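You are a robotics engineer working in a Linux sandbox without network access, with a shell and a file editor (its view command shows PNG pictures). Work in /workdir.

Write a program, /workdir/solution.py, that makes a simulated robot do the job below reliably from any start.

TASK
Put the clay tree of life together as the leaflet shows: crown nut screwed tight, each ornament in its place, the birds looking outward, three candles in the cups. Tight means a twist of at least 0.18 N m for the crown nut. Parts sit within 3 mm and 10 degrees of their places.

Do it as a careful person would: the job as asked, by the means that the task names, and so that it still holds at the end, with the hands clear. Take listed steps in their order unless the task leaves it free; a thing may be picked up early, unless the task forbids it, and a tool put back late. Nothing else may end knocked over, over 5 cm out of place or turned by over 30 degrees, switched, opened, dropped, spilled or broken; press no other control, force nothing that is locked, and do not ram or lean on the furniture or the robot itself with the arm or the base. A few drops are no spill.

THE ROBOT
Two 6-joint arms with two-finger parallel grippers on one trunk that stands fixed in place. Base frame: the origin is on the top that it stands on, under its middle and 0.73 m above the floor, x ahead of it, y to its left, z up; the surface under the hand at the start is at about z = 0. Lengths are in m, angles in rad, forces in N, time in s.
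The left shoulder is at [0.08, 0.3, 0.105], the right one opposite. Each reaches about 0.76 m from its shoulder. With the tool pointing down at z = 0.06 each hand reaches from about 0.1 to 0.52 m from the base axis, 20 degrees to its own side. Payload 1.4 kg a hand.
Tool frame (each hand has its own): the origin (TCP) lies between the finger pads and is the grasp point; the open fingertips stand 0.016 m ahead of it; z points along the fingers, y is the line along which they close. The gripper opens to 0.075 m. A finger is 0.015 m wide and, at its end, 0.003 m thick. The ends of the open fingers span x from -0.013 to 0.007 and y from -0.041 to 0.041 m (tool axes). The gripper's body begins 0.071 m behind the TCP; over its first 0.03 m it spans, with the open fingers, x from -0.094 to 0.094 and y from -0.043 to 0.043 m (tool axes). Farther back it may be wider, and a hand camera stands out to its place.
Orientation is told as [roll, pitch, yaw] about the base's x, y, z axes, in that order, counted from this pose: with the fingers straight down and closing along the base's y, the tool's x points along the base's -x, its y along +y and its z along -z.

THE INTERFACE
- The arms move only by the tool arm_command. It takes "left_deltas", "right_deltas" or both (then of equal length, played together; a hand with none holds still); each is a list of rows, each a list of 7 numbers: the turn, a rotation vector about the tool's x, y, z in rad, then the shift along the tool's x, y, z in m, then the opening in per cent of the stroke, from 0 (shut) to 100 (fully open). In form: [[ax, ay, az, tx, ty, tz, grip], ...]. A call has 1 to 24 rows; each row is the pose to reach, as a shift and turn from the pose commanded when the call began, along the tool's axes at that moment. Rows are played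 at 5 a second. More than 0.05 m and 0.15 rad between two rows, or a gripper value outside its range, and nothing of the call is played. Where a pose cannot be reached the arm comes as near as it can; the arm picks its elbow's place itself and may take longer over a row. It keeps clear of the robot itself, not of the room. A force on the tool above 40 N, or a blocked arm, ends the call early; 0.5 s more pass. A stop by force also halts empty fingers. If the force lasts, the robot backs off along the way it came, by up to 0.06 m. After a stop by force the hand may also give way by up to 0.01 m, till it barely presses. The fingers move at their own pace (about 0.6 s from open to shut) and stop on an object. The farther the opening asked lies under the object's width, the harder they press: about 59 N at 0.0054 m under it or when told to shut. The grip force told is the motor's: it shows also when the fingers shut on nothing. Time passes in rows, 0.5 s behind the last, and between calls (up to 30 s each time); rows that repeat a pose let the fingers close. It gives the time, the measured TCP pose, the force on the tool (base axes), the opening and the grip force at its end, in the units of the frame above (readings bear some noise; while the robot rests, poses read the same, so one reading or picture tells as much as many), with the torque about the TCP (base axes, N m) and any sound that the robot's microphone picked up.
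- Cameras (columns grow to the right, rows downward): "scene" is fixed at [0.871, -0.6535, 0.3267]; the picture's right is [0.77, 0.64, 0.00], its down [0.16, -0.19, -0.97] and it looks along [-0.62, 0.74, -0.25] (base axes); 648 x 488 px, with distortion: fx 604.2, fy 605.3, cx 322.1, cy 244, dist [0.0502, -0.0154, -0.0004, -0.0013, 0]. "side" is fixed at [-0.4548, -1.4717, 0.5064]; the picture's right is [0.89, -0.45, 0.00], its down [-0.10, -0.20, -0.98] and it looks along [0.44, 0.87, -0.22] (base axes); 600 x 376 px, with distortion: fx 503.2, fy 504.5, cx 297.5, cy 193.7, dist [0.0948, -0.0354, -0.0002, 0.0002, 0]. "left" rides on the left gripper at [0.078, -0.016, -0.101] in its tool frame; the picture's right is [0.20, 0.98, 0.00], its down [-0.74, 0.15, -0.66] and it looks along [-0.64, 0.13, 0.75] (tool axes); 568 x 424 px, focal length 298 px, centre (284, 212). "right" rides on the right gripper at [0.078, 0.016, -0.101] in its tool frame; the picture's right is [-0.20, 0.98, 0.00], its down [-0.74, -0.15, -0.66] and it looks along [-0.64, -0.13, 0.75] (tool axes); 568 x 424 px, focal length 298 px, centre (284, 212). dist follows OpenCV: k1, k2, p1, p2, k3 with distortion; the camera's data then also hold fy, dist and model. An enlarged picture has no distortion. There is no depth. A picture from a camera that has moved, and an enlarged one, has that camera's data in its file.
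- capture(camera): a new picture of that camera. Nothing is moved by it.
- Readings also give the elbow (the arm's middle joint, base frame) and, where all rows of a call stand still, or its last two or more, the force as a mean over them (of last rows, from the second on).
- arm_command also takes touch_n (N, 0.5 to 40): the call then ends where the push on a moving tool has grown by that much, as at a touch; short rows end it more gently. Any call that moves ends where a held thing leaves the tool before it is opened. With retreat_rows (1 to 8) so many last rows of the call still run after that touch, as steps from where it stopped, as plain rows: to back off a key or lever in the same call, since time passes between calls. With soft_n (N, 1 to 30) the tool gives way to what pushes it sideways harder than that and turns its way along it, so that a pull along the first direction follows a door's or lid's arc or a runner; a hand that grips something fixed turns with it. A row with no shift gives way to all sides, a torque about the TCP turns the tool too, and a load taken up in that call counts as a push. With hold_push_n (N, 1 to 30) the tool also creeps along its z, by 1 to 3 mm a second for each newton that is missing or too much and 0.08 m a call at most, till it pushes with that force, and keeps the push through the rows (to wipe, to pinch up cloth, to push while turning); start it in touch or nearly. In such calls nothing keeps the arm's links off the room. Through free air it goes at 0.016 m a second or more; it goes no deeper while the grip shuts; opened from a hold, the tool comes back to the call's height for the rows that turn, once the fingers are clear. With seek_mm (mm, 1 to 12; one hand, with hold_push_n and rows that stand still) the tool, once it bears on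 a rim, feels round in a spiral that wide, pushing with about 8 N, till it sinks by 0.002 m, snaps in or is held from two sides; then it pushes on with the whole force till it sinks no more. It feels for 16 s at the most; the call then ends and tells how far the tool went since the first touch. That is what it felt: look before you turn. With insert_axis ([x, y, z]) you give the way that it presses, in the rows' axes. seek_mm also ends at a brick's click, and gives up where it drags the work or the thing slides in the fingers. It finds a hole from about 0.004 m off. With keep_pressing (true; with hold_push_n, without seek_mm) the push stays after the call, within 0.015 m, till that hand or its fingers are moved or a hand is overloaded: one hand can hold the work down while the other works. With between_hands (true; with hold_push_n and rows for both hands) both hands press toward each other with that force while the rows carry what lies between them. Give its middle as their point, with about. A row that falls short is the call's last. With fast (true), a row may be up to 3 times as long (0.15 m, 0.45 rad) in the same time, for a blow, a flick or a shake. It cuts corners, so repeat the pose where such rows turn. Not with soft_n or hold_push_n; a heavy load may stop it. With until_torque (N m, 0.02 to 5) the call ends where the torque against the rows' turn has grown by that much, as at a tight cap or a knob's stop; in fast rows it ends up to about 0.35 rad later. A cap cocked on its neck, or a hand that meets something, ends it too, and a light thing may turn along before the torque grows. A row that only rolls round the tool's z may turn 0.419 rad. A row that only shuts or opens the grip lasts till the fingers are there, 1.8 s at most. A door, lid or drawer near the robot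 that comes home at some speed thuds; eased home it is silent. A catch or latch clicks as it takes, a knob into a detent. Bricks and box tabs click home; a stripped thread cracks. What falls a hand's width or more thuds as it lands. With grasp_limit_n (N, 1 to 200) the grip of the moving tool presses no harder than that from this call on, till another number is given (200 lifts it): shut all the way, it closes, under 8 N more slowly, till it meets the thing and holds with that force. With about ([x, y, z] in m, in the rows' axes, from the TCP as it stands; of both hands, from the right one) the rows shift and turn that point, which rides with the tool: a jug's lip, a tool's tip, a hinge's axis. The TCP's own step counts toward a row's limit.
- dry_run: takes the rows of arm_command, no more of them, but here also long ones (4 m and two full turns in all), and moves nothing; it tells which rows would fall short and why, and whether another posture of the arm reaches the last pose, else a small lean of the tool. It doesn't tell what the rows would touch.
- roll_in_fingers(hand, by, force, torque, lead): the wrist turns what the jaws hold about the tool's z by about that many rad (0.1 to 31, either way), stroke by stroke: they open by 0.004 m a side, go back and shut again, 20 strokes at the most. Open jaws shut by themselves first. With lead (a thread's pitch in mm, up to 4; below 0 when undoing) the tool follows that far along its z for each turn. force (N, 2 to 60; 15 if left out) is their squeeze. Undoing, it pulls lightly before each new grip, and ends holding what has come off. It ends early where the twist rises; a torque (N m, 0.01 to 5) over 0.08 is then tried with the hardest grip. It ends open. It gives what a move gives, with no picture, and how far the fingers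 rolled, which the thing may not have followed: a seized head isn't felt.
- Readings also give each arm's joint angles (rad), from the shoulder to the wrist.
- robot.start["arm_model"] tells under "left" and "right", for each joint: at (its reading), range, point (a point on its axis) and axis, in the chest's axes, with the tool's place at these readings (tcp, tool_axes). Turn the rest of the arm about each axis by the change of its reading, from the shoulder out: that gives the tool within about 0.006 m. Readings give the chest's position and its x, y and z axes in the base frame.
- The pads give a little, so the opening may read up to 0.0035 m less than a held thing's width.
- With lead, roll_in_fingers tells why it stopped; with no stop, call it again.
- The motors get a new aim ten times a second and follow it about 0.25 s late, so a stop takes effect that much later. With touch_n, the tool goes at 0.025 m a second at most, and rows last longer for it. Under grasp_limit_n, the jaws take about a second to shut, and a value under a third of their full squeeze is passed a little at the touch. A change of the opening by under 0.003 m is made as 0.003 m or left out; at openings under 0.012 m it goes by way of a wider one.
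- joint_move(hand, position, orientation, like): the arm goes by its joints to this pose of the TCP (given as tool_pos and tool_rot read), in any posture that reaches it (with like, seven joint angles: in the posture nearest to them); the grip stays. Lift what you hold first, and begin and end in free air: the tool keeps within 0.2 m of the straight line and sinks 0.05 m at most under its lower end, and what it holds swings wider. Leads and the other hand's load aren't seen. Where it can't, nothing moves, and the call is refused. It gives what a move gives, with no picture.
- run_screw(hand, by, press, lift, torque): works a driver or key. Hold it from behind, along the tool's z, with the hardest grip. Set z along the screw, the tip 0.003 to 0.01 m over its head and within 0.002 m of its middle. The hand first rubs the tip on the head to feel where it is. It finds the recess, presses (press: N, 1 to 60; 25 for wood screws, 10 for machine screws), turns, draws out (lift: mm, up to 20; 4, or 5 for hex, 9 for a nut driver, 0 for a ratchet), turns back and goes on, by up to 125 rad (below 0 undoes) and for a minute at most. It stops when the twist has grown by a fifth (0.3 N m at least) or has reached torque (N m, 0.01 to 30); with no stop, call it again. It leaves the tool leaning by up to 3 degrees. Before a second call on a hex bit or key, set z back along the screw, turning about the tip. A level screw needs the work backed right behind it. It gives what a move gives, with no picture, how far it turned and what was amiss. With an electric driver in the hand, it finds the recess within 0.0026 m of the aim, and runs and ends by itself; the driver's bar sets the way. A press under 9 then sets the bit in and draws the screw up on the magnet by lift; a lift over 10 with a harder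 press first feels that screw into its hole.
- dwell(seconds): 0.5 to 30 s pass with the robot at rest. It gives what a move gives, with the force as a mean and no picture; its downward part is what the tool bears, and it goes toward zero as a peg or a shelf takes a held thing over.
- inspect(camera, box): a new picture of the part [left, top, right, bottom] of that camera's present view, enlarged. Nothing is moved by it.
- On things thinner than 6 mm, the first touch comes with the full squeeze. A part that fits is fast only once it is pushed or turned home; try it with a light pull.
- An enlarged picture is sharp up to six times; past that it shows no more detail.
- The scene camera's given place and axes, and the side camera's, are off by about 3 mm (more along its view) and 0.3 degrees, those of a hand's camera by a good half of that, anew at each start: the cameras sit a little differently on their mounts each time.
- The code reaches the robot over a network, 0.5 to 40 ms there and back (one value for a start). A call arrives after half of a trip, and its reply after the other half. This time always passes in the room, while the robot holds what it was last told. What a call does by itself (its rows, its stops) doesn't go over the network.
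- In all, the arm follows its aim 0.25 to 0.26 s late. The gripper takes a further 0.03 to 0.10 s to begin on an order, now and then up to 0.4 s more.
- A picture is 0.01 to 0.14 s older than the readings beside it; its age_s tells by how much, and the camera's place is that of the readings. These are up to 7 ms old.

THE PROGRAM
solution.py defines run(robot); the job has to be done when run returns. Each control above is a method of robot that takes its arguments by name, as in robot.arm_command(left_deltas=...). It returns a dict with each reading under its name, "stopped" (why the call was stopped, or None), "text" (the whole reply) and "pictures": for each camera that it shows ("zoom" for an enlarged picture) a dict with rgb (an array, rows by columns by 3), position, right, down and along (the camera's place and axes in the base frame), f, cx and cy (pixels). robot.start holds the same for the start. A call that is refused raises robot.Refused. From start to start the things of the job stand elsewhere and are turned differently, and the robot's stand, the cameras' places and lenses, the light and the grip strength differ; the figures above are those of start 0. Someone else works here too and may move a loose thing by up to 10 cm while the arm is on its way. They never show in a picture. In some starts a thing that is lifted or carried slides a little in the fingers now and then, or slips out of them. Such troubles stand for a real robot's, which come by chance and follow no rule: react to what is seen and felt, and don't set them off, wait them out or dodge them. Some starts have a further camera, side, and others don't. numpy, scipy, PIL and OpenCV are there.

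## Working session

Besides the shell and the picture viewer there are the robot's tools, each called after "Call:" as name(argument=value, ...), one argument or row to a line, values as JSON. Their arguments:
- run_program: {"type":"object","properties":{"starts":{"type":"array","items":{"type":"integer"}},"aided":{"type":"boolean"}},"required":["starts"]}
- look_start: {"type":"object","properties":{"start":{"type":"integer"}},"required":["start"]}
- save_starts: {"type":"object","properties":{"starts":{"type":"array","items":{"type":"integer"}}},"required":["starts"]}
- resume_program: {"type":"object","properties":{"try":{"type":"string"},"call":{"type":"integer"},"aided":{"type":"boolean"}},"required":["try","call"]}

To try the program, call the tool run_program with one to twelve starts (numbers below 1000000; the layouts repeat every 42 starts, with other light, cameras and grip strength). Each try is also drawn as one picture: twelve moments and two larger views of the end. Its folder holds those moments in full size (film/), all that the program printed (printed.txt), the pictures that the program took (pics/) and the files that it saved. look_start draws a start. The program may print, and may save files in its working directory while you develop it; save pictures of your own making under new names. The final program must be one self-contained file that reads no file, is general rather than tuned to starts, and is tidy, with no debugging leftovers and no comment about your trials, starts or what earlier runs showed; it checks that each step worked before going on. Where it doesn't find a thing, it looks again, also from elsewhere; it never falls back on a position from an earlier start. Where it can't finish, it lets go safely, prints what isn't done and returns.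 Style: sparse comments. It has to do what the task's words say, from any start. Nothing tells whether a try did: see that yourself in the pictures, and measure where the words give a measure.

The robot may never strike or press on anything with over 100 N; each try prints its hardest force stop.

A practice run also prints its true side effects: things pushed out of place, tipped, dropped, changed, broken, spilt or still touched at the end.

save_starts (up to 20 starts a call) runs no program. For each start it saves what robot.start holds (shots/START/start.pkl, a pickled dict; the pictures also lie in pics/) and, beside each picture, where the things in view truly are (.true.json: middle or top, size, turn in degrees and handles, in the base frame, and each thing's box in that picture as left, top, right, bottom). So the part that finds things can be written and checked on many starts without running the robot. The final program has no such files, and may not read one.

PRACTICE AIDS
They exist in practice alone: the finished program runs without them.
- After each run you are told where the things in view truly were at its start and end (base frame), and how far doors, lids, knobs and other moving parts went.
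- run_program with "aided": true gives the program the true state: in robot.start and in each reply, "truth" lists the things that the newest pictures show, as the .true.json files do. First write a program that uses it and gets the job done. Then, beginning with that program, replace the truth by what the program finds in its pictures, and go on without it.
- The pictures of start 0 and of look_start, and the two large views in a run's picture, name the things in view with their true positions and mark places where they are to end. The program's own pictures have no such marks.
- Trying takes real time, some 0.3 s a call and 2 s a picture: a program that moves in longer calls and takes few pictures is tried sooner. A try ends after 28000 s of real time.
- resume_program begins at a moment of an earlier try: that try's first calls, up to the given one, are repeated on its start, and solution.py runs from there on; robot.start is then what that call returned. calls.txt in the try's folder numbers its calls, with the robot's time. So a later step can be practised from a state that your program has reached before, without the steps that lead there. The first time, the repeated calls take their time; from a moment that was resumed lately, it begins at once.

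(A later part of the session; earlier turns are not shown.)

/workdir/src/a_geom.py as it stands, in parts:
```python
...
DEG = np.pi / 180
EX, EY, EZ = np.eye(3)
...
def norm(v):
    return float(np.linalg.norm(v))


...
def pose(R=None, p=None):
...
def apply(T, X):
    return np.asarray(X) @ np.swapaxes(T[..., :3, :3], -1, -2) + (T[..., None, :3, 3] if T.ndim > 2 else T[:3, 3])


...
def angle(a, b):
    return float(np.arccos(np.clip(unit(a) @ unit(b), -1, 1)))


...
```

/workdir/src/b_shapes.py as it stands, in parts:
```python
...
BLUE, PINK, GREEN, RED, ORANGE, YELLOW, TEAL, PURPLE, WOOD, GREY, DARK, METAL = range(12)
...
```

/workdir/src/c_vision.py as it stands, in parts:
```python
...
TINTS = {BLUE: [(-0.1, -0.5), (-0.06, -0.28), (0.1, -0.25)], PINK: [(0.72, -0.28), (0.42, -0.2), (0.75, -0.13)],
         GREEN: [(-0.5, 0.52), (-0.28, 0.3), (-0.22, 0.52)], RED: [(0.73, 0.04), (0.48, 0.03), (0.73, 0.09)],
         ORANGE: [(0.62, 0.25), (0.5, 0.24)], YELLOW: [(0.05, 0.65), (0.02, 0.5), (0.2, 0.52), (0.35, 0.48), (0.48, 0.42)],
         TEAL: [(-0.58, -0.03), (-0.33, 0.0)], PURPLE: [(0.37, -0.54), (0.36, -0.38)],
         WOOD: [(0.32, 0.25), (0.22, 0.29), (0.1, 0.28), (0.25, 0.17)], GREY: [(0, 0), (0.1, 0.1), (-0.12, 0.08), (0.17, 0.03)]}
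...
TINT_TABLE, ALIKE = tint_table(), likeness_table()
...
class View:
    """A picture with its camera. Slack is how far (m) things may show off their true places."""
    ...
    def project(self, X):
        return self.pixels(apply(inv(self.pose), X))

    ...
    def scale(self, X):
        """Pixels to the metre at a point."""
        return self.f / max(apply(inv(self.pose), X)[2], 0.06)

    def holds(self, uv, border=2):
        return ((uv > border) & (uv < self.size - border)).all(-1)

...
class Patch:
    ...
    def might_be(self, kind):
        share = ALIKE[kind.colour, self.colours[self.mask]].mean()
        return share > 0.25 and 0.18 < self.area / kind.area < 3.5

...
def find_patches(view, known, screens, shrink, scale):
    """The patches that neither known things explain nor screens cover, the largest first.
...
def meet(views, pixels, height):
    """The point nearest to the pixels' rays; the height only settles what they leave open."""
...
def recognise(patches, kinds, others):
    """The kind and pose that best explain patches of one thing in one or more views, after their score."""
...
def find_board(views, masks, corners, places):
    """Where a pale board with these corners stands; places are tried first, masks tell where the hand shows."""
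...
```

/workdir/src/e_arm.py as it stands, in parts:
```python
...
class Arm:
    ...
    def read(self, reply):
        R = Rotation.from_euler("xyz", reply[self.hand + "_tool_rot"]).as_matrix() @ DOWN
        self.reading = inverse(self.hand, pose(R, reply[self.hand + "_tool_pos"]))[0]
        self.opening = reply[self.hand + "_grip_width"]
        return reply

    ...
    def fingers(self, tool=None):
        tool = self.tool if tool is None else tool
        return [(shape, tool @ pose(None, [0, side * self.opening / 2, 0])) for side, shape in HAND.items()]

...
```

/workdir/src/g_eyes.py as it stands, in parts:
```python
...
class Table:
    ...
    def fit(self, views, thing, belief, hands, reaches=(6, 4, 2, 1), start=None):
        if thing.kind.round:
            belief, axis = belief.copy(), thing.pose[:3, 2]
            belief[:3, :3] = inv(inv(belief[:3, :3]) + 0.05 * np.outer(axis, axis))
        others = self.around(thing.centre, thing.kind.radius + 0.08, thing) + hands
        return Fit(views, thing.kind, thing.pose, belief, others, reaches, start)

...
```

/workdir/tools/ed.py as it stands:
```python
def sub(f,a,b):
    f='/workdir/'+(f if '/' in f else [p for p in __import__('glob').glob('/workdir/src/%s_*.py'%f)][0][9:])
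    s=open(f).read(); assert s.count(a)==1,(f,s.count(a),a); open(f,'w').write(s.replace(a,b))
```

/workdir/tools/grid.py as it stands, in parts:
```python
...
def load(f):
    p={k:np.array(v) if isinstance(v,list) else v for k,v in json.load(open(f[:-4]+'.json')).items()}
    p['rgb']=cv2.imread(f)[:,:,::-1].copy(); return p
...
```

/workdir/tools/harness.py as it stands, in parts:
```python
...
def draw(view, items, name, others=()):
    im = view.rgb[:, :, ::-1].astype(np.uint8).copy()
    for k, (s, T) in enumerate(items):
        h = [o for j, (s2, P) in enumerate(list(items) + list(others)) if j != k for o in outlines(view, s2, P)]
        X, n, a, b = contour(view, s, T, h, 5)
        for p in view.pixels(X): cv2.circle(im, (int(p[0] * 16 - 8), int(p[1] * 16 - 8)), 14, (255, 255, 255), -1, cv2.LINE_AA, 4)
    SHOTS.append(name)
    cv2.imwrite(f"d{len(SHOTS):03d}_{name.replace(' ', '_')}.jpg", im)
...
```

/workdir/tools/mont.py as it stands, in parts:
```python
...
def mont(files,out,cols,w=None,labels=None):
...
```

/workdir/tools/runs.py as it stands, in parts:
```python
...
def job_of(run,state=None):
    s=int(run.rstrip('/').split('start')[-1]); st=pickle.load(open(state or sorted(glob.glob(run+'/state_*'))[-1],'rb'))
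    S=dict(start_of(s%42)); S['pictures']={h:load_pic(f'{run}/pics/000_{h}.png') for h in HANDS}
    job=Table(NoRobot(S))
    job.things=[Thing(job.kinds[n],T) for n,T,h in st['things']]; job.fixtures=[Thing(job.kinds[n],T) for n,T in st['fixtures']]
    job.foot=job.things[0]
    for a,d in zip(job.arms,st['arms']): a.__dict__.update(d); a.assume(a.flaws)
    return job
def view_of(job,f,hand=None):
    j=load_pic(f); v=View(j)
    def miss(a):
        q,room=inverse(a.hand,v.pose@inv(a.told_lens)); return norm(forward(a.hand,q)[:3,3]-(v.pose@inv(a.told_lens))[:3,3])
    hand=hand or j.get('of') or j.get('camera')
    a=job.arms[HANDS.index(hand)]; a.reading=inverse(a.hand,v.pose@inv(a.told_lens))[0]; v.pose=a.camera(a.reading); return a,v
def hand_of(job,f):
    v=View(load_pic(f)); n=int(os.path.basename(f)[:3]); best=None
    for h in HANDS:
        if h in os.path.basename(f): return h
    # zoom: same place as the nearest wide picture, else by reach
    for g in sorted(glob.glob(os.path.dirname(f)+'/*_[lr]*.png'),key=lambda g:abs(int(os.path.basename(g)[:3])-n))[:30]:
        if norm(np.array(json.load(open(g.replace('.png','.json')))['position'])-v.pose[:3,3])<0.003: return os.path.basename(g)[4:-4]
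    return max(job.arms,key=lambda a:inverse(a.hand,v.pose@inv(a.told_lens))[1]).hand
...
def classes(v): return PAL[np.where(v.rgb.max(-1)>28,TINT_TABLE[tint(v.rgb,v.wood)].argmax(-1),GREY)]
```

View /workdir/tmp/m1.png

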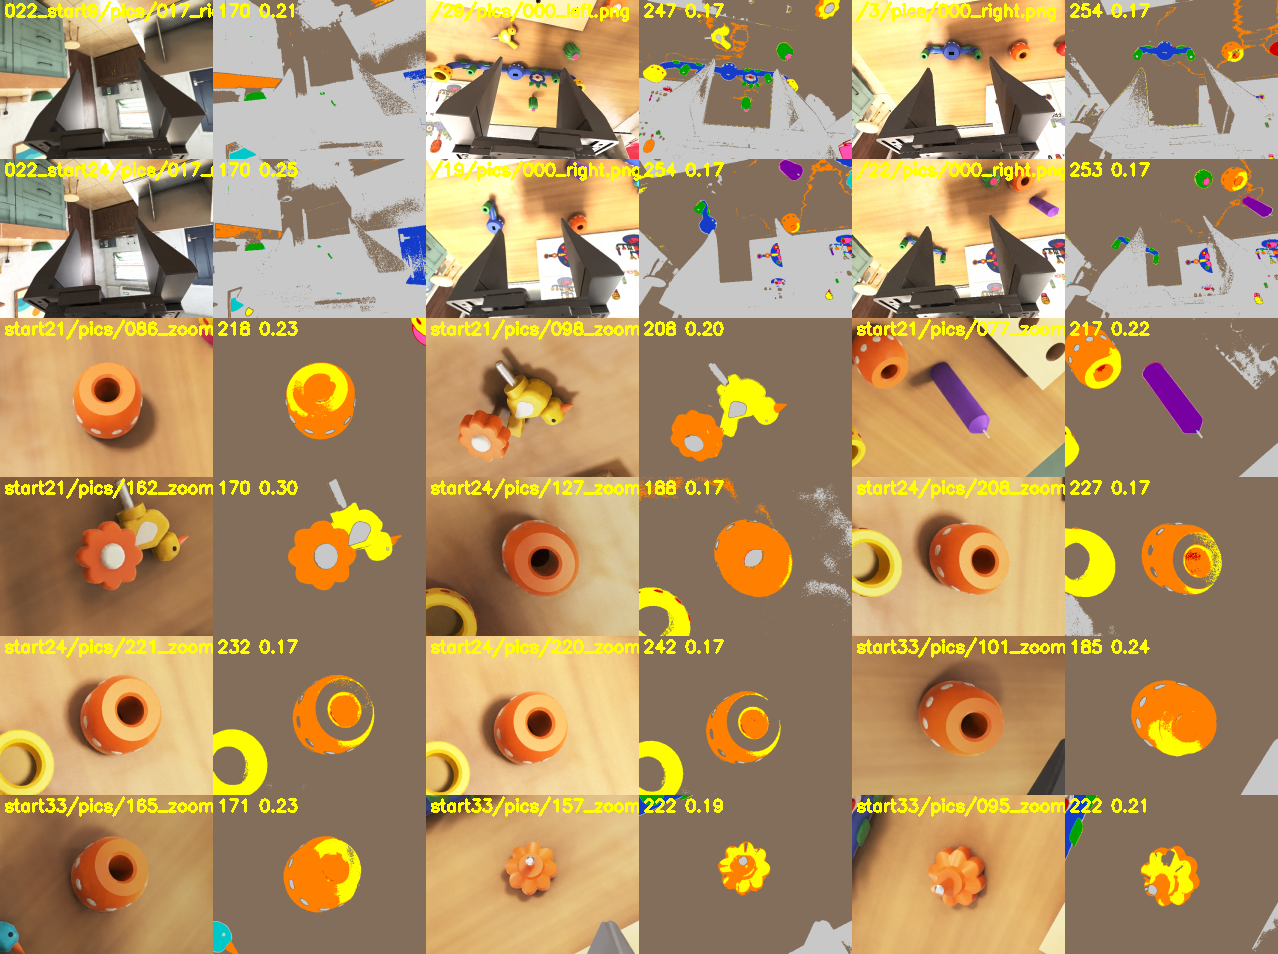

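```bash
cd /workdir; python - <<'E'
import sys,re; sys.path.insert(0,'tools')
from ed import sub
sub('c','''    return tuple((64 * v + 64.5).astype(int) for v in (np.where(pale, np.maximum(red, 0.5), red), yellow))''','''    return tuple((64 * np.where(pale & (red < 0.45), orange, v) + 64.5).astype(int) for v, orange in zip((red, yellow), TINTS[ORANGE][0]))''')
sub('c','70), 0.17)','70), 0.11)')
sub('c','wood[1] + 0.075 -','wood[1] + 0.07 -')
E
cat > tmp/a5.py <<'E'
for f in ('dev','world','runs'): exec(open(f'/workdir/tools/{f}.py').read())
ims=[];names=[]
for run in sorted(glob.glob('runs/023*')):
    job=job_of(run); sc=[]
    for f in sorted(glob.glob(run+'/pics/*zoom.png'))[12:]:
        a,v=view_of(job,f,hand_of(job,f)); c=classes(v)
        if (c[100:320,150:420]==PAL[ORANGE]).all(-1).mean()<0.06: continue
        v.slack=0.0015; mid=meet([v],[v.size/2],0.018)
        ks=[job.kinds[k] for k in ('bead','orange flower','pomegranate','crown nut','yellow bird')]
        P=[p for p in find_patches(v,[],a.fingers(),4,v.scale(mid)) if norm(p.middle-v.size/2)<130 and any(p.might_be(k) for k in ks)]
        if not P: continue
        s,k,T=max((recognise([p],[k for k in ks if p.might_be(k)],[]) for p in P),key=lambda r:r[0])
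        sc.append('%s %.2f %d'%(k.name[:4],s,angle(T[:3,2],EZ)/DEG))
        if s<0.75: ims+=[draw(v,[(k.shape,T)]),c]; names+=[f[14:],sc[-1]]
    print(run,sc)
mont(ims[:36],'tmp/m1.png',6,213,names[:36])
E
python tmp/a5.py
```

```text
runs/023_start21 ['bead 0.87 1', 'bead 0.90 0', 'yell 0.23 71', 'bead 0.21 90', 'bead 0.28 89', 'bead 0.37 100', 'bead 0.37 79']
runs/023_start24 ['crow 0.29 87', 'yell 0.27 12', 'oran 0.84 0', 'oran 0.74 0', 'oran 0.73 0', 'bead 0.90 0', 'bead 0.85 4', 'bead 0.89 0', 'oran 0.49 159', 'oran 0.74 0', 'bead 0.88 0', 'oran 0.87 0', 'bead 0.90 1', 'oran 0.77 0', 'bead 0.85 0', 'bead 0.87 0', 'bead 0.69 87', 'bead 0.73 0', 'bead 0.77 0', 'bead 0.79 0', 'oran 0.80 0']
runs/023_start33 ['oran 0.77 176', 'bead 0.88 0', 'bead 0.80 0', 'bead 0.81 1', 'oran 0.78 177', 'bead 0.89 1', 'oran 0.71 175', 'oran 0.78 170', 'bead 0.87 0', 'bead 0.85 1', 'oran 0.74 172', 'oran 0.75 175']
```

View /workdir/tmp/m1.png

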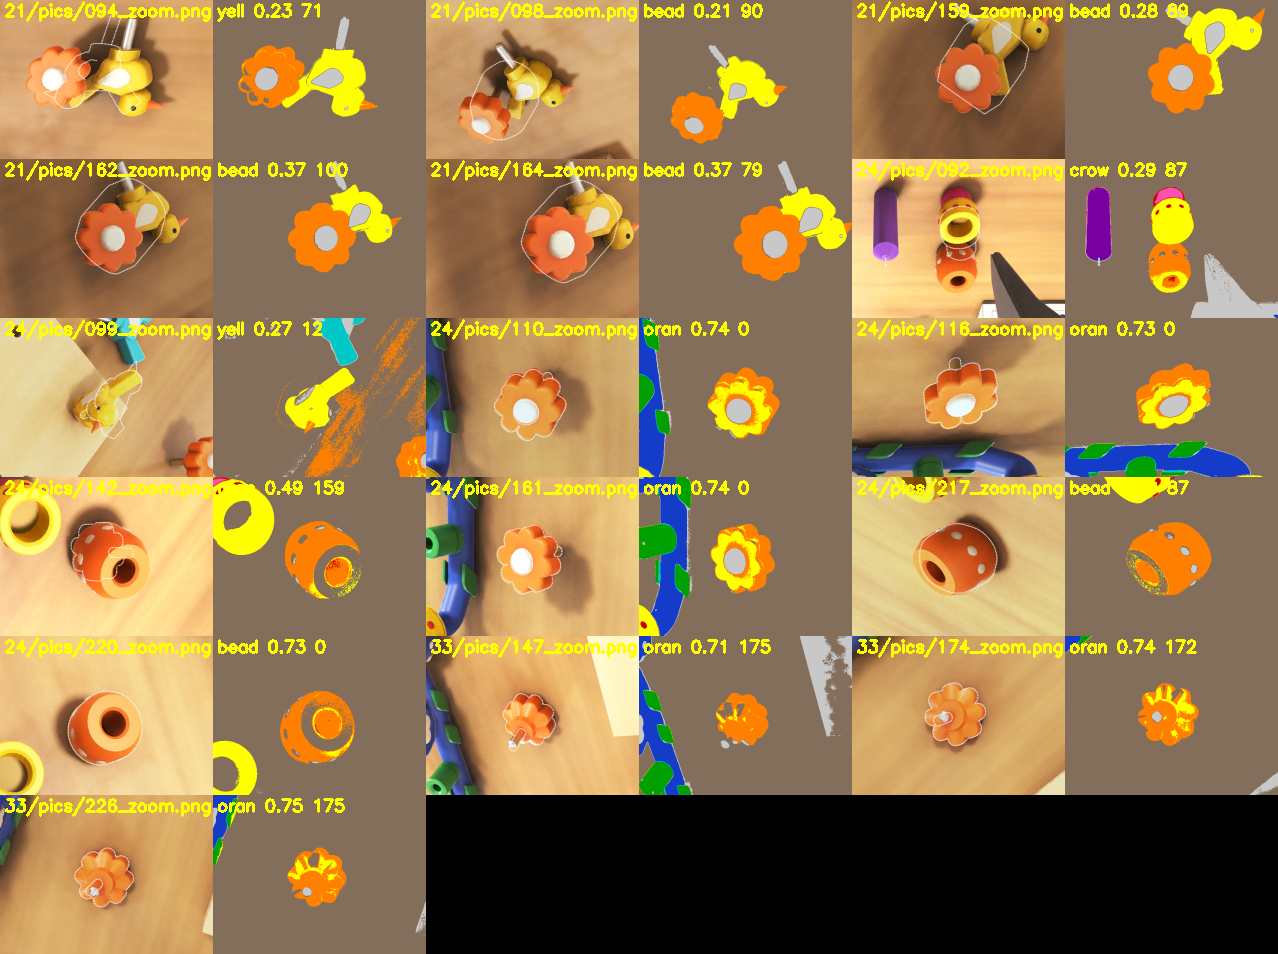

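```bash
cd /workdir; python - <<'E'
import sys,re; sys.path.insert(0,'tools')
from ed import sub
sub('c','''    pale = (top > wood[0]) & (red > wood[1] + 0.07 - 0.001 * (top - wood[0])) & (np.abs(yellow - 0.25) < 0.13)
    return tuple((64 * np.where(pale & (red < 0.45), orange, v)''','''    pale = (top > wood[0]) & (red > wood[1] + 0.055 - 0.001 * (top - wood[0])) & (red < 0.56) & (np.abs(yellow - 0.28) < 0.14)
    return tuple((64 * np.where(pale, orange, v)''')
sub('c','''    wood = wood[wood[:, 0] >= np.median(wood[:, 0])]
    return max(wood[:, 0].min(), 170), max(np.percentile(1 - wood[:, 1] / wood[:, 0], 70), 0.11)''','''    level = np.sort(wood[:, 0])[len(wood) // 2]
    wood = wood[np.abs(wood[:, 0] - level) < 8]
    return max(level, 170), max(np.percentile(1 - wood[:, 1] / wood[:, 0], 80), 0.11)''')
sub('c','''"""Brightness and redness of the well lit wood in a picture."""''','''"""The usual brightness of the wood in a picture, and its redness at that brightness."""''')
sub('c','''        parts = [mask & (ALIKE[c, colours] >= 0.5) for c in range(WOOD) if shares[c] > 0.2 and shares @ (ALIKE[c, :WOOD] >= 0.5) < 0.75]
''','''        parts = [mask & (colours == c) for c in range(WOOD) if 0.2 < shares[c] < 0.75]
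''')
sub('c','''            best = max(best, (score, kind, fit.pose), key=lambda b: b[0])''','''            best = max(best, (score + 0.03 * (fit.pose[2, 2] > 0.95), kind, fit.pose), key=lambda b: b[0])''')
E
python tmp/a5.py
```

```text
runs/023_start21 ['bead 0.94 1', 'bead 0.95 0', 'oran 0.92 0', 'yell 0.84 88', 'oran 0.94 1', 'oran 0.96 0', 'oran 0.96 0']
runs/023_start24 ['bead 0.72 19', 'oran 0.89 0', 'oran 0.93 1', 'oran 0.91 0', 'bead 0.94 0', 'bead 0.85 4', 'bead 0.95 0', 'oran 0.51 4', 'oran 0.92 0', 'bead 0.89 0', 'oran 0.92 0', 'bead 0.93 1', 'oran 0.94 0', 'bead 0.90 0', 'bead 0.90 0', 'bead 0.92 0', 'bead 0.76 0', 'bead 0.80 0', 'bead 0.85 0', 'oran 0.91 0']
runs/023_start33 ['oran 0.81 176', 'bead 0.93 0', 'bead 0.71 17', 'bead 0.72 17', 'oran 0.82 178', 'bead 0.94 1', 'oran 0.79 179', 'oran 0.85 170', 'bead 0.93 0', 'bead 0.86 0', 'oran 0.80 157', 'oran 0.80 175']
```

View /workdir/tmp/m1.png

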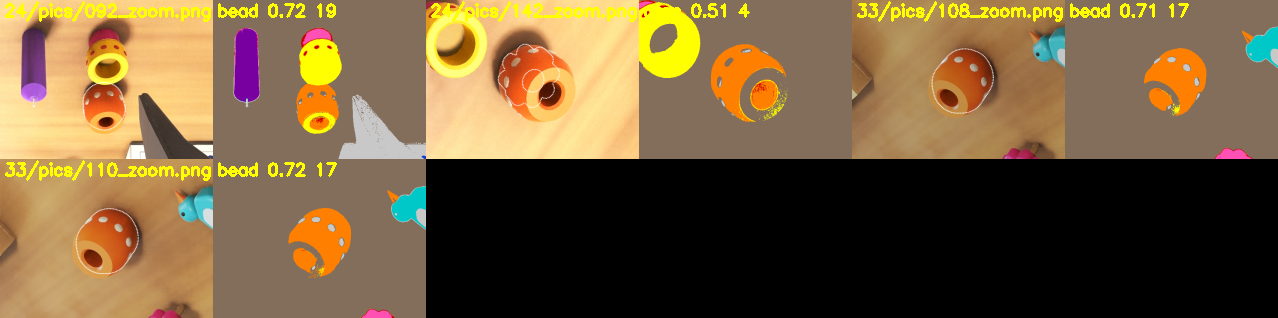

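```bash
cd /workdir; cat > tmp/a6.py <<'E'
for f in ('dev','world','runs'): exec(open(f'/workdir/tools/{f}.py').read())
ims=[]
for run in sorted(glob.glob('runs/023*')):
    job=job_of(run); V=[];M=[]
    for rgb,P,f,m in pickle.load(open(run+'/glances.pk','rb')):
        V.append(View(dict(rgb=rgb,position=P[:3,3],right=P[:3,0],down=P[:3,1],along=P[:3,2],f=f,cx=284,cy=212))); M.append(m)
    corners=np.array([(0,-.211,.002),(0,.211,.002),(.15,.211,.26),(.15,-.211,.26)])
    spots = np.mgrid[0.1:0.66:0.009, -0.7:0.6:0.009, 0:1].reshape(3, -1).T
    s,T=find_board(V,M,corners,pose(np.tile(np.eye(3),(len(spots),1,1)),spots)); far=spots[np.linalg.norm(spots-T[:3,3],axis=1)>0.07]
    s2,T2=find_board(V,M,corners,pose(np.tile(np.eye(3),(len(far),1,1)),far)); print(run,len(V),s,T[:3,3],s2,T2[:3,3])
    X=apply(T,np.vstack([np.linspace(a,b,30) for a,b in zip(corners,np.roll(corners,-1,0))]))
    for v in V[:6]:
        im=v.rgb[:,:,::-1].astype(np.uint8).copy()
        for p in v.project(X):
            if v.holds(p): cv2.circle(im,(int(p[0]),int(p[1])),3,(0,0,255),-1)
        ims.append(im)
mont(ims,'tmp/m1.png',6,213,['']*len(ims))
E
python tmp/a6.py
```

```text
runs/023_start21 8 0.30033587592324373 [ 0.52 -0.36  0.  ] 0.17265606611247428 [ 0.25 -0.17  0.  ]
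runs/023_start24 6 0.32731158778882713 [0.55 0.01 0.  ] 0.23533899915447112 [0.55 0.09 0.  ]
runs/023_start33 6 0.326383990462165 [ 0.54 -0.03  0.  ] 0.26738754549184757 [0.54 0.07 0.  ]
```

View /workdir/tmp/m1.png

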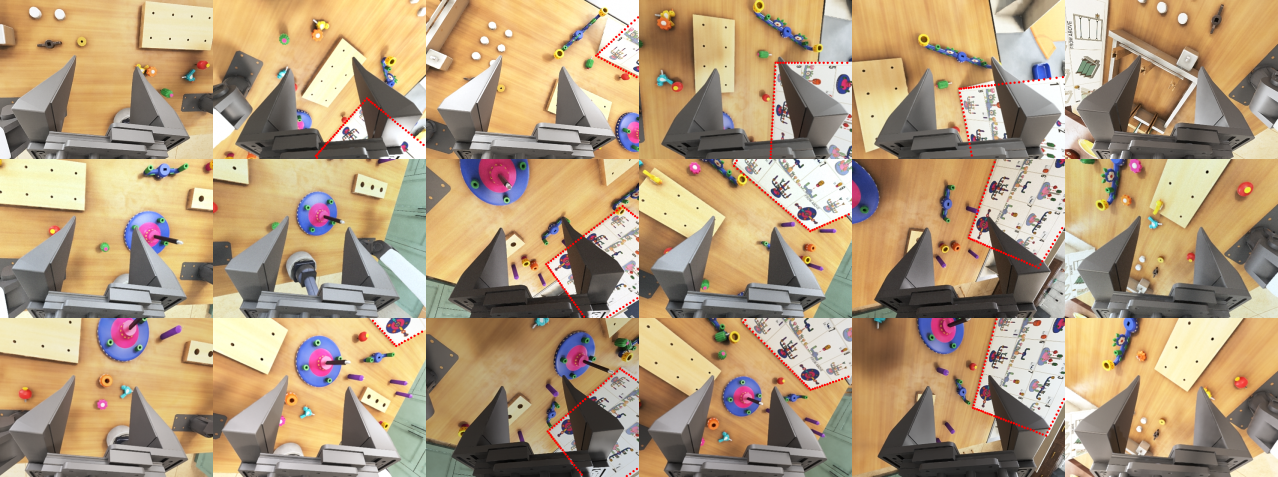

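```bash
cd /workdir && ls && wc -l src/*.py tools/*.py && cat src/a_geom.py src/d_world.py
```

```text
pics
runs
shots
solution.py
src
start0
tmp
tools
   170 src/a_geom.py
   162 src/b_shapes.py
   368 src/c_vision.py
   189 src/d_world.py
   198 src/e_arm.py
   115 src/f_plan.py
   285 src/g_eyes.py
    41 src/h_hands.py
    10 tools/build.py
    63 tools/dev.py
     3 tools/ed.py
   134 tools/fake.py
    25 tools/grid.py
    68 tools/harness.py
    28 tools/kin.py
    14 tools/lay.py
    16 tools/mont.py
     9 tools/offline.py
    28 tools/runs.py
     7 tools/show.py
     7 tools/world.py
  1940 total
import itertools

import cv2
import numpy as np
from numpy.linalg import inv
from scipy.linalg import block_diag
from scipy.ndimage import distance_transform_edt
from scipy.optimize import least_squares
from scipy.sparse.csgraph import dijkstra
from scipy.spatial import ConvexHull
from scipy.spatial.distance import cdist
from scipy.spatial.transform import Rotation

MM = 1e-3
DEG = np.pi / 180
EX, EY, EZ = np.eye(3)
DOWN = np.diag([-1.0, 1.0, -1.0])
HANDS = ("left", "right")


# ---------------------------------------------------------------- geometry

def unit(v):
    v = np.asarray(v, float)
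    return v / np.maximum(np.linalg.norm(v, axis=-1, keepdims=True), 1e-12)


def norm(v):
    return float(np.linalg.norm(v))


def wrap(a):
    return (a + np.pi) % (2 * np.pi) - np.pi


def turn(v):
    return cv2.Rodrigues(np.asarray(v, float))[0]


def turn_of(R):
    return Rotation.from_matrix(R).as_rotvec()


def spin(axis, a):
    """Rotation matrices about a coordinate axis; a may be an array."""
    a = np.asarray(a, float)
    R = np.zeros(a.shape + (3, 3))
    i, j = (axis + 1) % 3, (axis + 2) % 3
    R[..., axis, axis] = 1
    R[..., i, i] = R[..., j, j] = np.cos(a)
    R[..., j, i] = np.sin(a)
    R[..., i, j] = -np.sin(a)
    return R


def pose(R=None, p=None):
    R = np.eye(3) if R is None else np.asarray(R)
    T = np.zeros(R.shape[:-2] + (4, 4))
    T[..., :3, :3] = R
    T[..., 3, 3] = 1
    if p is not None:
        T[..., :3, 3] = p
    return T


def apply(T, X):
    return np.asarray(X) @ np.swapaxes(T[..., :3, :3], -1, -2) + (T[..., None, :3, 3] if T.ndim > 2 else T[:3, 3])


def shifted(T, d):
    T = T.copy()
    T[..., :3, 3] += d
    return T


def nudged(T, x, about=None):
    """T turned by x[:3] about a point (its own origin if none), then shifted by x[3:]."""
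    c = T[:3, 3] if about is None else about
    R = turn(x[:3])
    return pose(R, c - R @ c + x[3:]) @ T


def gap(A, B):
    """The nudge that takes A to B."""
    return np.r_[turn_of(B[:3, :3] @ A[:3, :3].T), B[:3, 3] - A[:3, 3]]


def swing(a, b):
    """The least rotation that takes direction a to direction b."""
    axis = np.cross(a, b)
    if norm(axis) < 1e-9:
        axis = np.cross(a, EX if abs(a[0]) < 0.9 else EY)
    return turn(unit(axis) * np.arccos(np.clip(unit(a) @ unit(b), -1, 1)))


def angle(a, b):
    return float(np.arccos(np.clip(unit(a) @ unit(b), -1, 1)))


def heading(T):
    return float(np.arctan2(T[1, 0], T[0, 0]))


# ---------------------------------------------------------------- arm kinematics
# Joints are counted alike for both arms: yaw, shoulder, elbow, wrist pitch, wrist side tilt, roll.

SIDE = {"left": 1.0, "right": -1.0}
BASE = {"left": np.array([0.06, 0.3, 0.0]), "right": np.array([0.06, -0.3, 0.0])}
SHOULDER = np.array([0.02, 0.0, 0.105])
UPPER_ARM, FOREARM, WRIST_DROP = 0.264, np.array([0.245, 0.0, 0.06]), 0.074
WRIST_TO_TCP = np.array([0.044, 0.0, 0.1663])
JOINT_LOW = np.array([-2.58, -1.536, 0.035, -1.536, -1.536, -2.059])
JOINT_HIGH = np.array([2.58, 2.059, 3.054, 1.536, 1.536, 2.059])


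def joints_from_reading(hand, read):
    s = SIDE[hand]
    return np.array([-s * read[0], read[1], read[3], read[4], s * (read[5] - np.pi / 2), s * read[6]])


def joints_to_reading(hand, q):
    s = SIDE[hand]
    return [float(v) for v in (-s * q[0], q[1], 0.0, q[2], q[3], s * q[4] + np.pi / 2, s * q[5])]


def chain(hand, q):
    """Tool pose, a point on each joint's axis, and the axes; q may hold many postures."""
    q = np.asarray(q, float)
    yaw = spin(2, q[..., 0])
    shoulder = BASE[hand] + yaw @ SHOULDER
    elbow = shoulder + yaw @ spin(1, q[..., 1]) @ (UPPER_ARM * EZ)
    knuckle = elbow + yaw @ spin(1, q[..., 1] + q[..., 2] - np.pi / 2) @ FOREARM
    pitch = yaw @ spin(1, q[..., 1] + q[..., 2] + q[..., 3] - np.pi)
    wrist = knuckle - WRIST_DROP * pitch[..., 2]
    side = pitch @ spin(0, q[..., 4])
    R = side @ spin(2, q[..., 5]) @ DOWN
    points = np.stack([BASE[hand] + 0 * wrist, shoulder, elbow, knuckle, wrist, wrist], -2)
    axes = np.stack([yaw[..., 2], yaw[..., 1], yaw[..., 1], yaw[..., 1], pitch[..., 0], side[..., 2]], -2)
    return pose(R, wrist + R @ WRIST_TO_TCP), points, axes


def forward(hand, q):
    return chain(hand, q)[0]


def jacobian(hand, q):
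    T, points, axes = chain(hand, q)
    return np.vstack([axes.T, np.cross(axes, T[:3, 3] - points).T])


def inverse(hand, T):
    """Joints for tool poses, and how far (rad) they stay inside the joints' ranges; below 0 is out of reach."""
    R = T[..., :3, :3]
    w = T[..., :3, 3] - R @ WRIST_TO_TCP - BASE[hand]
    yaw = np.arctan2(w[..., 1], w[..., 0])
    M = spin(2, -yaw) @ R @ DOWN
    side = np.arcsin(np.clip(-M[..., 1, 2], -1, 1))
    pitch = np.arctan2(M[..., 0, 2], M[..., 2, 2])
    roll = np.arctan2(M[..., 1, 0], M[..., 1, 1])
    r = np.hypot(w[..., 0], w[..., 1]) + WRIST_DROP * np.sin(pitch) - SHOULDER[0]
    z = w[..., 2] + WRIST_DROP * np.cos(pitch) - SHOULDER[2]
    fore = norm(FOREARM)
    c = (r * r + z * z - UPPER_ARM ** 2 - fore ** 2) / (2 * UPPER_ARM * fore)
    bend = np.arccos(np.clip(c, -1, 1))
    shoulder = np.arctan2(r, z) - np.arctan2(fore * np.sin(bend), UPPER_ARM + fore * np.cos(bend))
    elbow = bend + np.arctan2(FOREARM[2], FOREARM[0])
    q = np.stack([yaw, shoulder, elbow, wrap(pitch + np.pi - shoulder - elbow), side, roll], -1)
    room = np.minimum(q - JOINT_LOW, JOINT_HIGH - q).min(-1)
    room = np.minimum(room, np.where(c < 1, bend - 0.35, -c))
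    return q, np.minimum(room, 5 * (np.hypot(w[..., 0], w[..., 1]) - 0.07))


# ---------------------------------------------------------------- kinds of things

class Field:
    """Distances from a shape, kept on a grid."""

    def __init__(self, shape, cell):
        points = np.vstack([p.points for p in shape])
        self.cell, self.low = cell, points.min(0) - 12 * cell
        solid = np.zeros(np.ceil(np.ptp(points, axis=0) / cell).astype(int) + 25, bool)
        for piece in shape:
            a = ((piece.points.min(0) - self.low) / cell).astype(int)
            b = ((piece.points.max(0) - self.low) / cell).astype(int) + 2
            X = np.moveaxis(np.mgrid[a[0]:b[0], a[1]:b[1], a[2]:b[2]], 0, -1) * cell + self.low
            depth = (X @ piece.planes[:, :3].T + piece.planes[:, 3]).max(-1)
            solid[a[0]:b[0], a[1]:b[1], a[2]:b[2]] |= depth < 0.35 * cell
        self.far = (distance_transform_edt(~solid) * cell).astype(np.float32)
        self.skin = np.argwhere(solid & (distance_transform_edt(solid) < 1.5)) * cell + self.low

    def __call__(self, X):
        at = (X - self.low) / self.cell
        inside = np.clip(at, 0, np.array(self.far.shape) - 1)
        i = (inside + 0.5).astype(int)
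        return self.far[i[..., 0], i[..., 1], i[..., 2]] + 0.8 * self.cell * np.abs(at - inside).max(-1)


def finger_balls():
    balls = []
    for z, x0, x1, thick in ((14.7, -5.5, 6, 2.6), (11.5, -9, 6.3, 3), (8, -12, 6.5, 3.4), (4, -15, 6.8, 3.8), (-1, -19, 7, 4.4),
                             (-7, -23, 7.5, 5.2), (-14, -29, 8, 6.4), (-22, -35, 8.6, 9), (-31, -44, 9.5, 12), (-42, -70, 11, 18),
                             (-55, -94, 14, 26)):
        for x in np.linspace(x0 + thick / 2, x1 - thick / 2, int((x1 - x0 - thick) / (thick + 2)) + 2):
            balls.append((x, thick / 2, z, thick / 2))
    return np.array(balls) * MM


FINGER_BALLS = finger_balls()
HAND = {1: finger(1), -1: finger(-1), 0: palm()}


def hand_balls(hand, opening):
    """Balls (x, y, z, radius) in the tool's frame that fill the fingers, the gripper and its camera."""
    s = SIDE[hand]
    body = [(x, y, -88, 19) for x in (-78, -55, -30, -4) for y in (-27, 0, 27)] + [(-44, 0, z, 34) for z in (-120, -150)]
    camera = [(x, -s * x / 5, -112, 9) for x in (5, 20, 35, 50)] + [(80, -s * 16, -108, 20)]
    one = FINGER_BALLS + [0, opening / 2, 0, 0]
    return np.vstack([np.array(camera + body) * MM, one, one * [1, -1, 1, 1]])


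def grips(centre, width, tilts, depths, frames=(np.eye(3),), ease=0.0):
    """Ways to hold a place (mm) on a part: tool pose in the part's frame, width, and how awkward each is.
    A tilt above 0 lowers the camera; depth is how far the place lies from the TCP toward the fingertips."""
    found = []
    for frame, tilt, depth in itertools.product(frames, tilts, depths):
        R = frame @ DOWN @ spin(1, -tilt * DEG)
        place = (np.array(centre) - R @ [-2 + depth / 6, 0, depth]) * MM
        found.append((pose(R, place), width * MM, ease + abs(tilt - 15) / 90 + (depth - min(depths)) / 20))
    return found


class Kind:
    """A sort of thing. Copies are its turns about z that look alike; rests and leans are the tilts (degrees) at which
    it may lie, leans only by chance; shank is the length (mm) that goes into its host."""

    def __init__(self, name, shape, colour=None, cell=1.0, copies=1, holds=(), rests=(0,), leans=(), shank=0.0, squeeze=25):
        self.name, self.shape, self.colour = name, shape, colour
        self.shank, self.squeeze = shank * MM, squeeze
        self.points = np.vstack([p.points for p in shape])
        self.centre = (self.points.min(0) + self.points.max(0)) / 2
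        self.radius = float(np.linalg.norm(self.points - self.centre, axis=1).max())
        self.field = Field(shape, cell * MM)
        skin = self.field.skin
        self.area = 0.27 * len(skin) * (cell * MM) ** 2
        self.balls = skin[np.unique((skin / (3.5 * cell * MM + 0.002)).round(), axis=0, return_index=True)[1]]
        self.round = copies > 2
        self.copies = pose(spin(2, np.arange(copies) * 2 * np.pi / copies))
        self.rests = [self.resting(spin(0, tilt * DEG)) for tilt in rests]
        self.attitudes = [self.resting(spin(2, yaw * DEG) @ spin(0, tilt * DEG)) for tilt in (*rests, *leans)
                          for yaw in range(0, 360 if tilt % 180 else 360 // copies, 15)]
        holds = [h for h in holds if self.closes(*h[:2])]
        self.grasps, self.widths, self.awkward = (np.array([h[i] for h in holds]) for i in range(3))

    def closes(self, G, width):
        balls = hand_balls("left", width + 4 * MM)
        return (self.field(apply(G, balls[:, :3])) - balls[:, 3]).min() > 0

    def resting(self, R):
        """The pose in which it stands turned by R on the table, its middle over the origin."""
        middle = R @ self.centre
        return pose(R, [-middle[0], -middle[1], -(self.points @ R[2]).min()])

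    def apart(self, A, B):
        """The angle between two attitudes, as far as they can be told apart."""
        if self.round:
            return angle(A[:3, 2], B[:3, 2])
        return min(norm(gap(A @ copy, B)[:3]) for copy in self.copies)

    def settled(self, T):
        """A measured pose made level and set on the table, where it nearly is so."""
        up, middle = T[2, :3], apply(T, self.centre)
        for rest in self.rests:
            true = rest[2, :3]
            if self.round:
                true = spin(2, np.arctan2(up[1], up[0]) - np.arctan2(true[1], true[0])) @ true
            if angle(true, up) < 0.22:
                T = nudged(T, np.r_[turn_of(swing(T[:3, :3] @ true, EZ)), 0, 0, 0], middle)
        low = apply(T, self.points)[:, 2].min()
        return shifted(T, -low * EZ) if low < 0.004 else T


def make_kinds():
    steep, any_way = range(-60, 61, 10), [*range(-60, 61, 10), -135, -120, -105, -90, -75, 75, 90, 105, 120, 135]
    both = [spin(2, 0.0), spin(2, np.pi)]

    def across(slope):
        return [spin(1, -slope * DEG) @ spin(2, a) for a in (np.pi / 2, -np.pi / 2)]

    flat = [s * t for s in (-1, 1) for t in (50, 60, 70, 80, 90, 100)]
    perch = (grips((2, 0, 28.5), 14, range(-120, 121, 15), (3, 9), both)
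             + grips((-16, 0, 37), 8.6, flat, (8, 11, 13), across(44), 0.2)
             + grips((2.5, 0, 26), 24.5, flat, (8, 11, 13), across(20), 0.6))
    ornament = dict(copies=24, shank=15)
    kinds = [
        Kind("foot", foot(), BLUE, 2, 2, holds=grips((0, 0, 112), 5.6, range(-90, 91, 10), (2,))
             + grips((0, 0, 112), 9, range(-90, 91, 10), (2,), [spin(2, np.pi / 2)]), squeeze=200),
        Kind("long bough", long_bough(), BLUE, 1.5, 2, leans=(90,), squeeze=200,
             holds=grips((48, 0, 31), 7, steep, (4,)) + grips((-48, 0, 31), 7, steep, (4,), ease=0.4)),
        Kind("short bough", short_bough(), BLUE, 1, 2, leans=(90,), holds=grips((0, 0, 14), 33.2, steep, (5, 9)), squeeze=40),
        Kind("bead", bead(), ORANGE, copies=24, holds=grips((0, 0, 21), 34, any_way, (2, 8)), rests=(0, 90)),
        Kind("crown nut", nut(), YELLOW, copies=24, holds=grips((0, 0, 25), 30, any_way, (2, 8)), rests=(0, 90, 180), shank=10),
        Kind("candle", candle(), PURPLE, copies=24, rests=(0, 90), shank=16,
             holds=grips((0, 0, 46), 18, any_way, (3, 8, 11)) + grips((0, 0, 34), 18, steep, (3, 8, 11), ease=0.1)),
        Kind("pomegranate", pomegranate(), RED, holds=grips((0, 0, 26.6), 28, any_way, (3, 8)), rests=(0, 68), leans=(95, 146), **ornament),
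        Kind("cactus", cactus(), GREEN, holds=grips((0, 0, 33), 24.5, any_way, (3, 8)), rests=(0, 91), leans=(128,), **ornament)]
    for name, colour in (("pink flower", PINK), ("orange flower", ORANGE)):
        kinds.append(Kind(name, flower(colour), colour, holds=grips((0, 0, 26.7), 29.5, any_way, (3, 8)),
                          rests=(0, 59, 93, 180), leans=(160,), **ornament))
    for name, colour in (("teal bird", TEAL), ("yellow bird", YELLOW)):
        kinds.append(Kind(name, bird(colour), colour, holds=perch, rests=(90, -90), leans=(0, 65, -65, 115, -115), shank=15))
    kinds += [Kind("leaflet", leaflet(), cell=4), Kind("pin rack", rack(60, 115), cell=2), Kind("candle rack", rack(30, 85), cell=2),
              Kind("arm mount", arm_mount(), cell=3), Kind("pole", pole(), cell=4)]
    return {kind.name: kind for kind in kinds}


class Thing:
    """A thing on the table or on its host; one that was seen only once keeps that patch."""

    def __init__(self, kind, T=np.eye(4), glimpse=None):
        self.kind, self.pose, self.glimpse = kind, T, glimpse
        self.host = None

    @property
    def points(self):
        return apply(self.pose, self.kind.points)

    @property
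    def centre(self):
        return apply(self.pose, self.kind.centre)

    def carried_by(self, other):
        return self is other or (self.host is not None and self.host.carried_by(other))


def distances(things, X, radii):
    """How far each set of balls (X: sets, balls, 3) stays from the things; no more than 0.04 m is told."""
    flat = X.reshape(-1, 3)
    radii = np.broadcast_to(radii, X.shape[:-1]).ravel()
    least = np.full(len(flat), 0.04)
    low, high = (flat - radii[:, None] - 0.04).T.copy(), (flat + radii[:, None] + 0.04).T.copy()
    for thing in things:
        a, b = thing.points.min(0), thing.points.max(0)
        i = np.flatnonzero((low[2] < b[2]) & (low[1] < b[1]) & (high[1] > a[1]) & (low[0] < b[0]) & (high[0] > a[0]))
        if len(i):
            least[i] = np.minimum(least[i], thing.kind.field(apply(inv(thing.pose), flat[i])) - radii[i])
    return least.reshape(X.shape[:-1]).min(-1)


LINK_RADII = np.array([40, 40, 48, 44, 36, 34, 34, 34, 42, 40, 38, 36]) * MM


def link_balls(points, axes):
    """Middles of the balls that fill upper arm, forearm and wrist, from the joints' points and axes."""
    def between(a, b, shares):
        return a[..., None, :] + np.array(shares)[:, None] * (b - a)[..., None, :]
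    shoulder, elbow, knuckle, wrist = (points[..., j, :] for j in (1, 2, 3, 4))
    crook = elbow + 0.06 * np.cross(unit(knuckle - elbow), axes[..., 2, :])
    return np.concatenate([between(shoulder, elbow, (0.55, 0.77, 1)), between(crook, knuckle, np.linspace(0, 1, 6)),
                           between(knuckle, wrist, (0.5, 1)), (wrist + 0.044 * axes[..., 4, :])[..., None, :]], -2)
```

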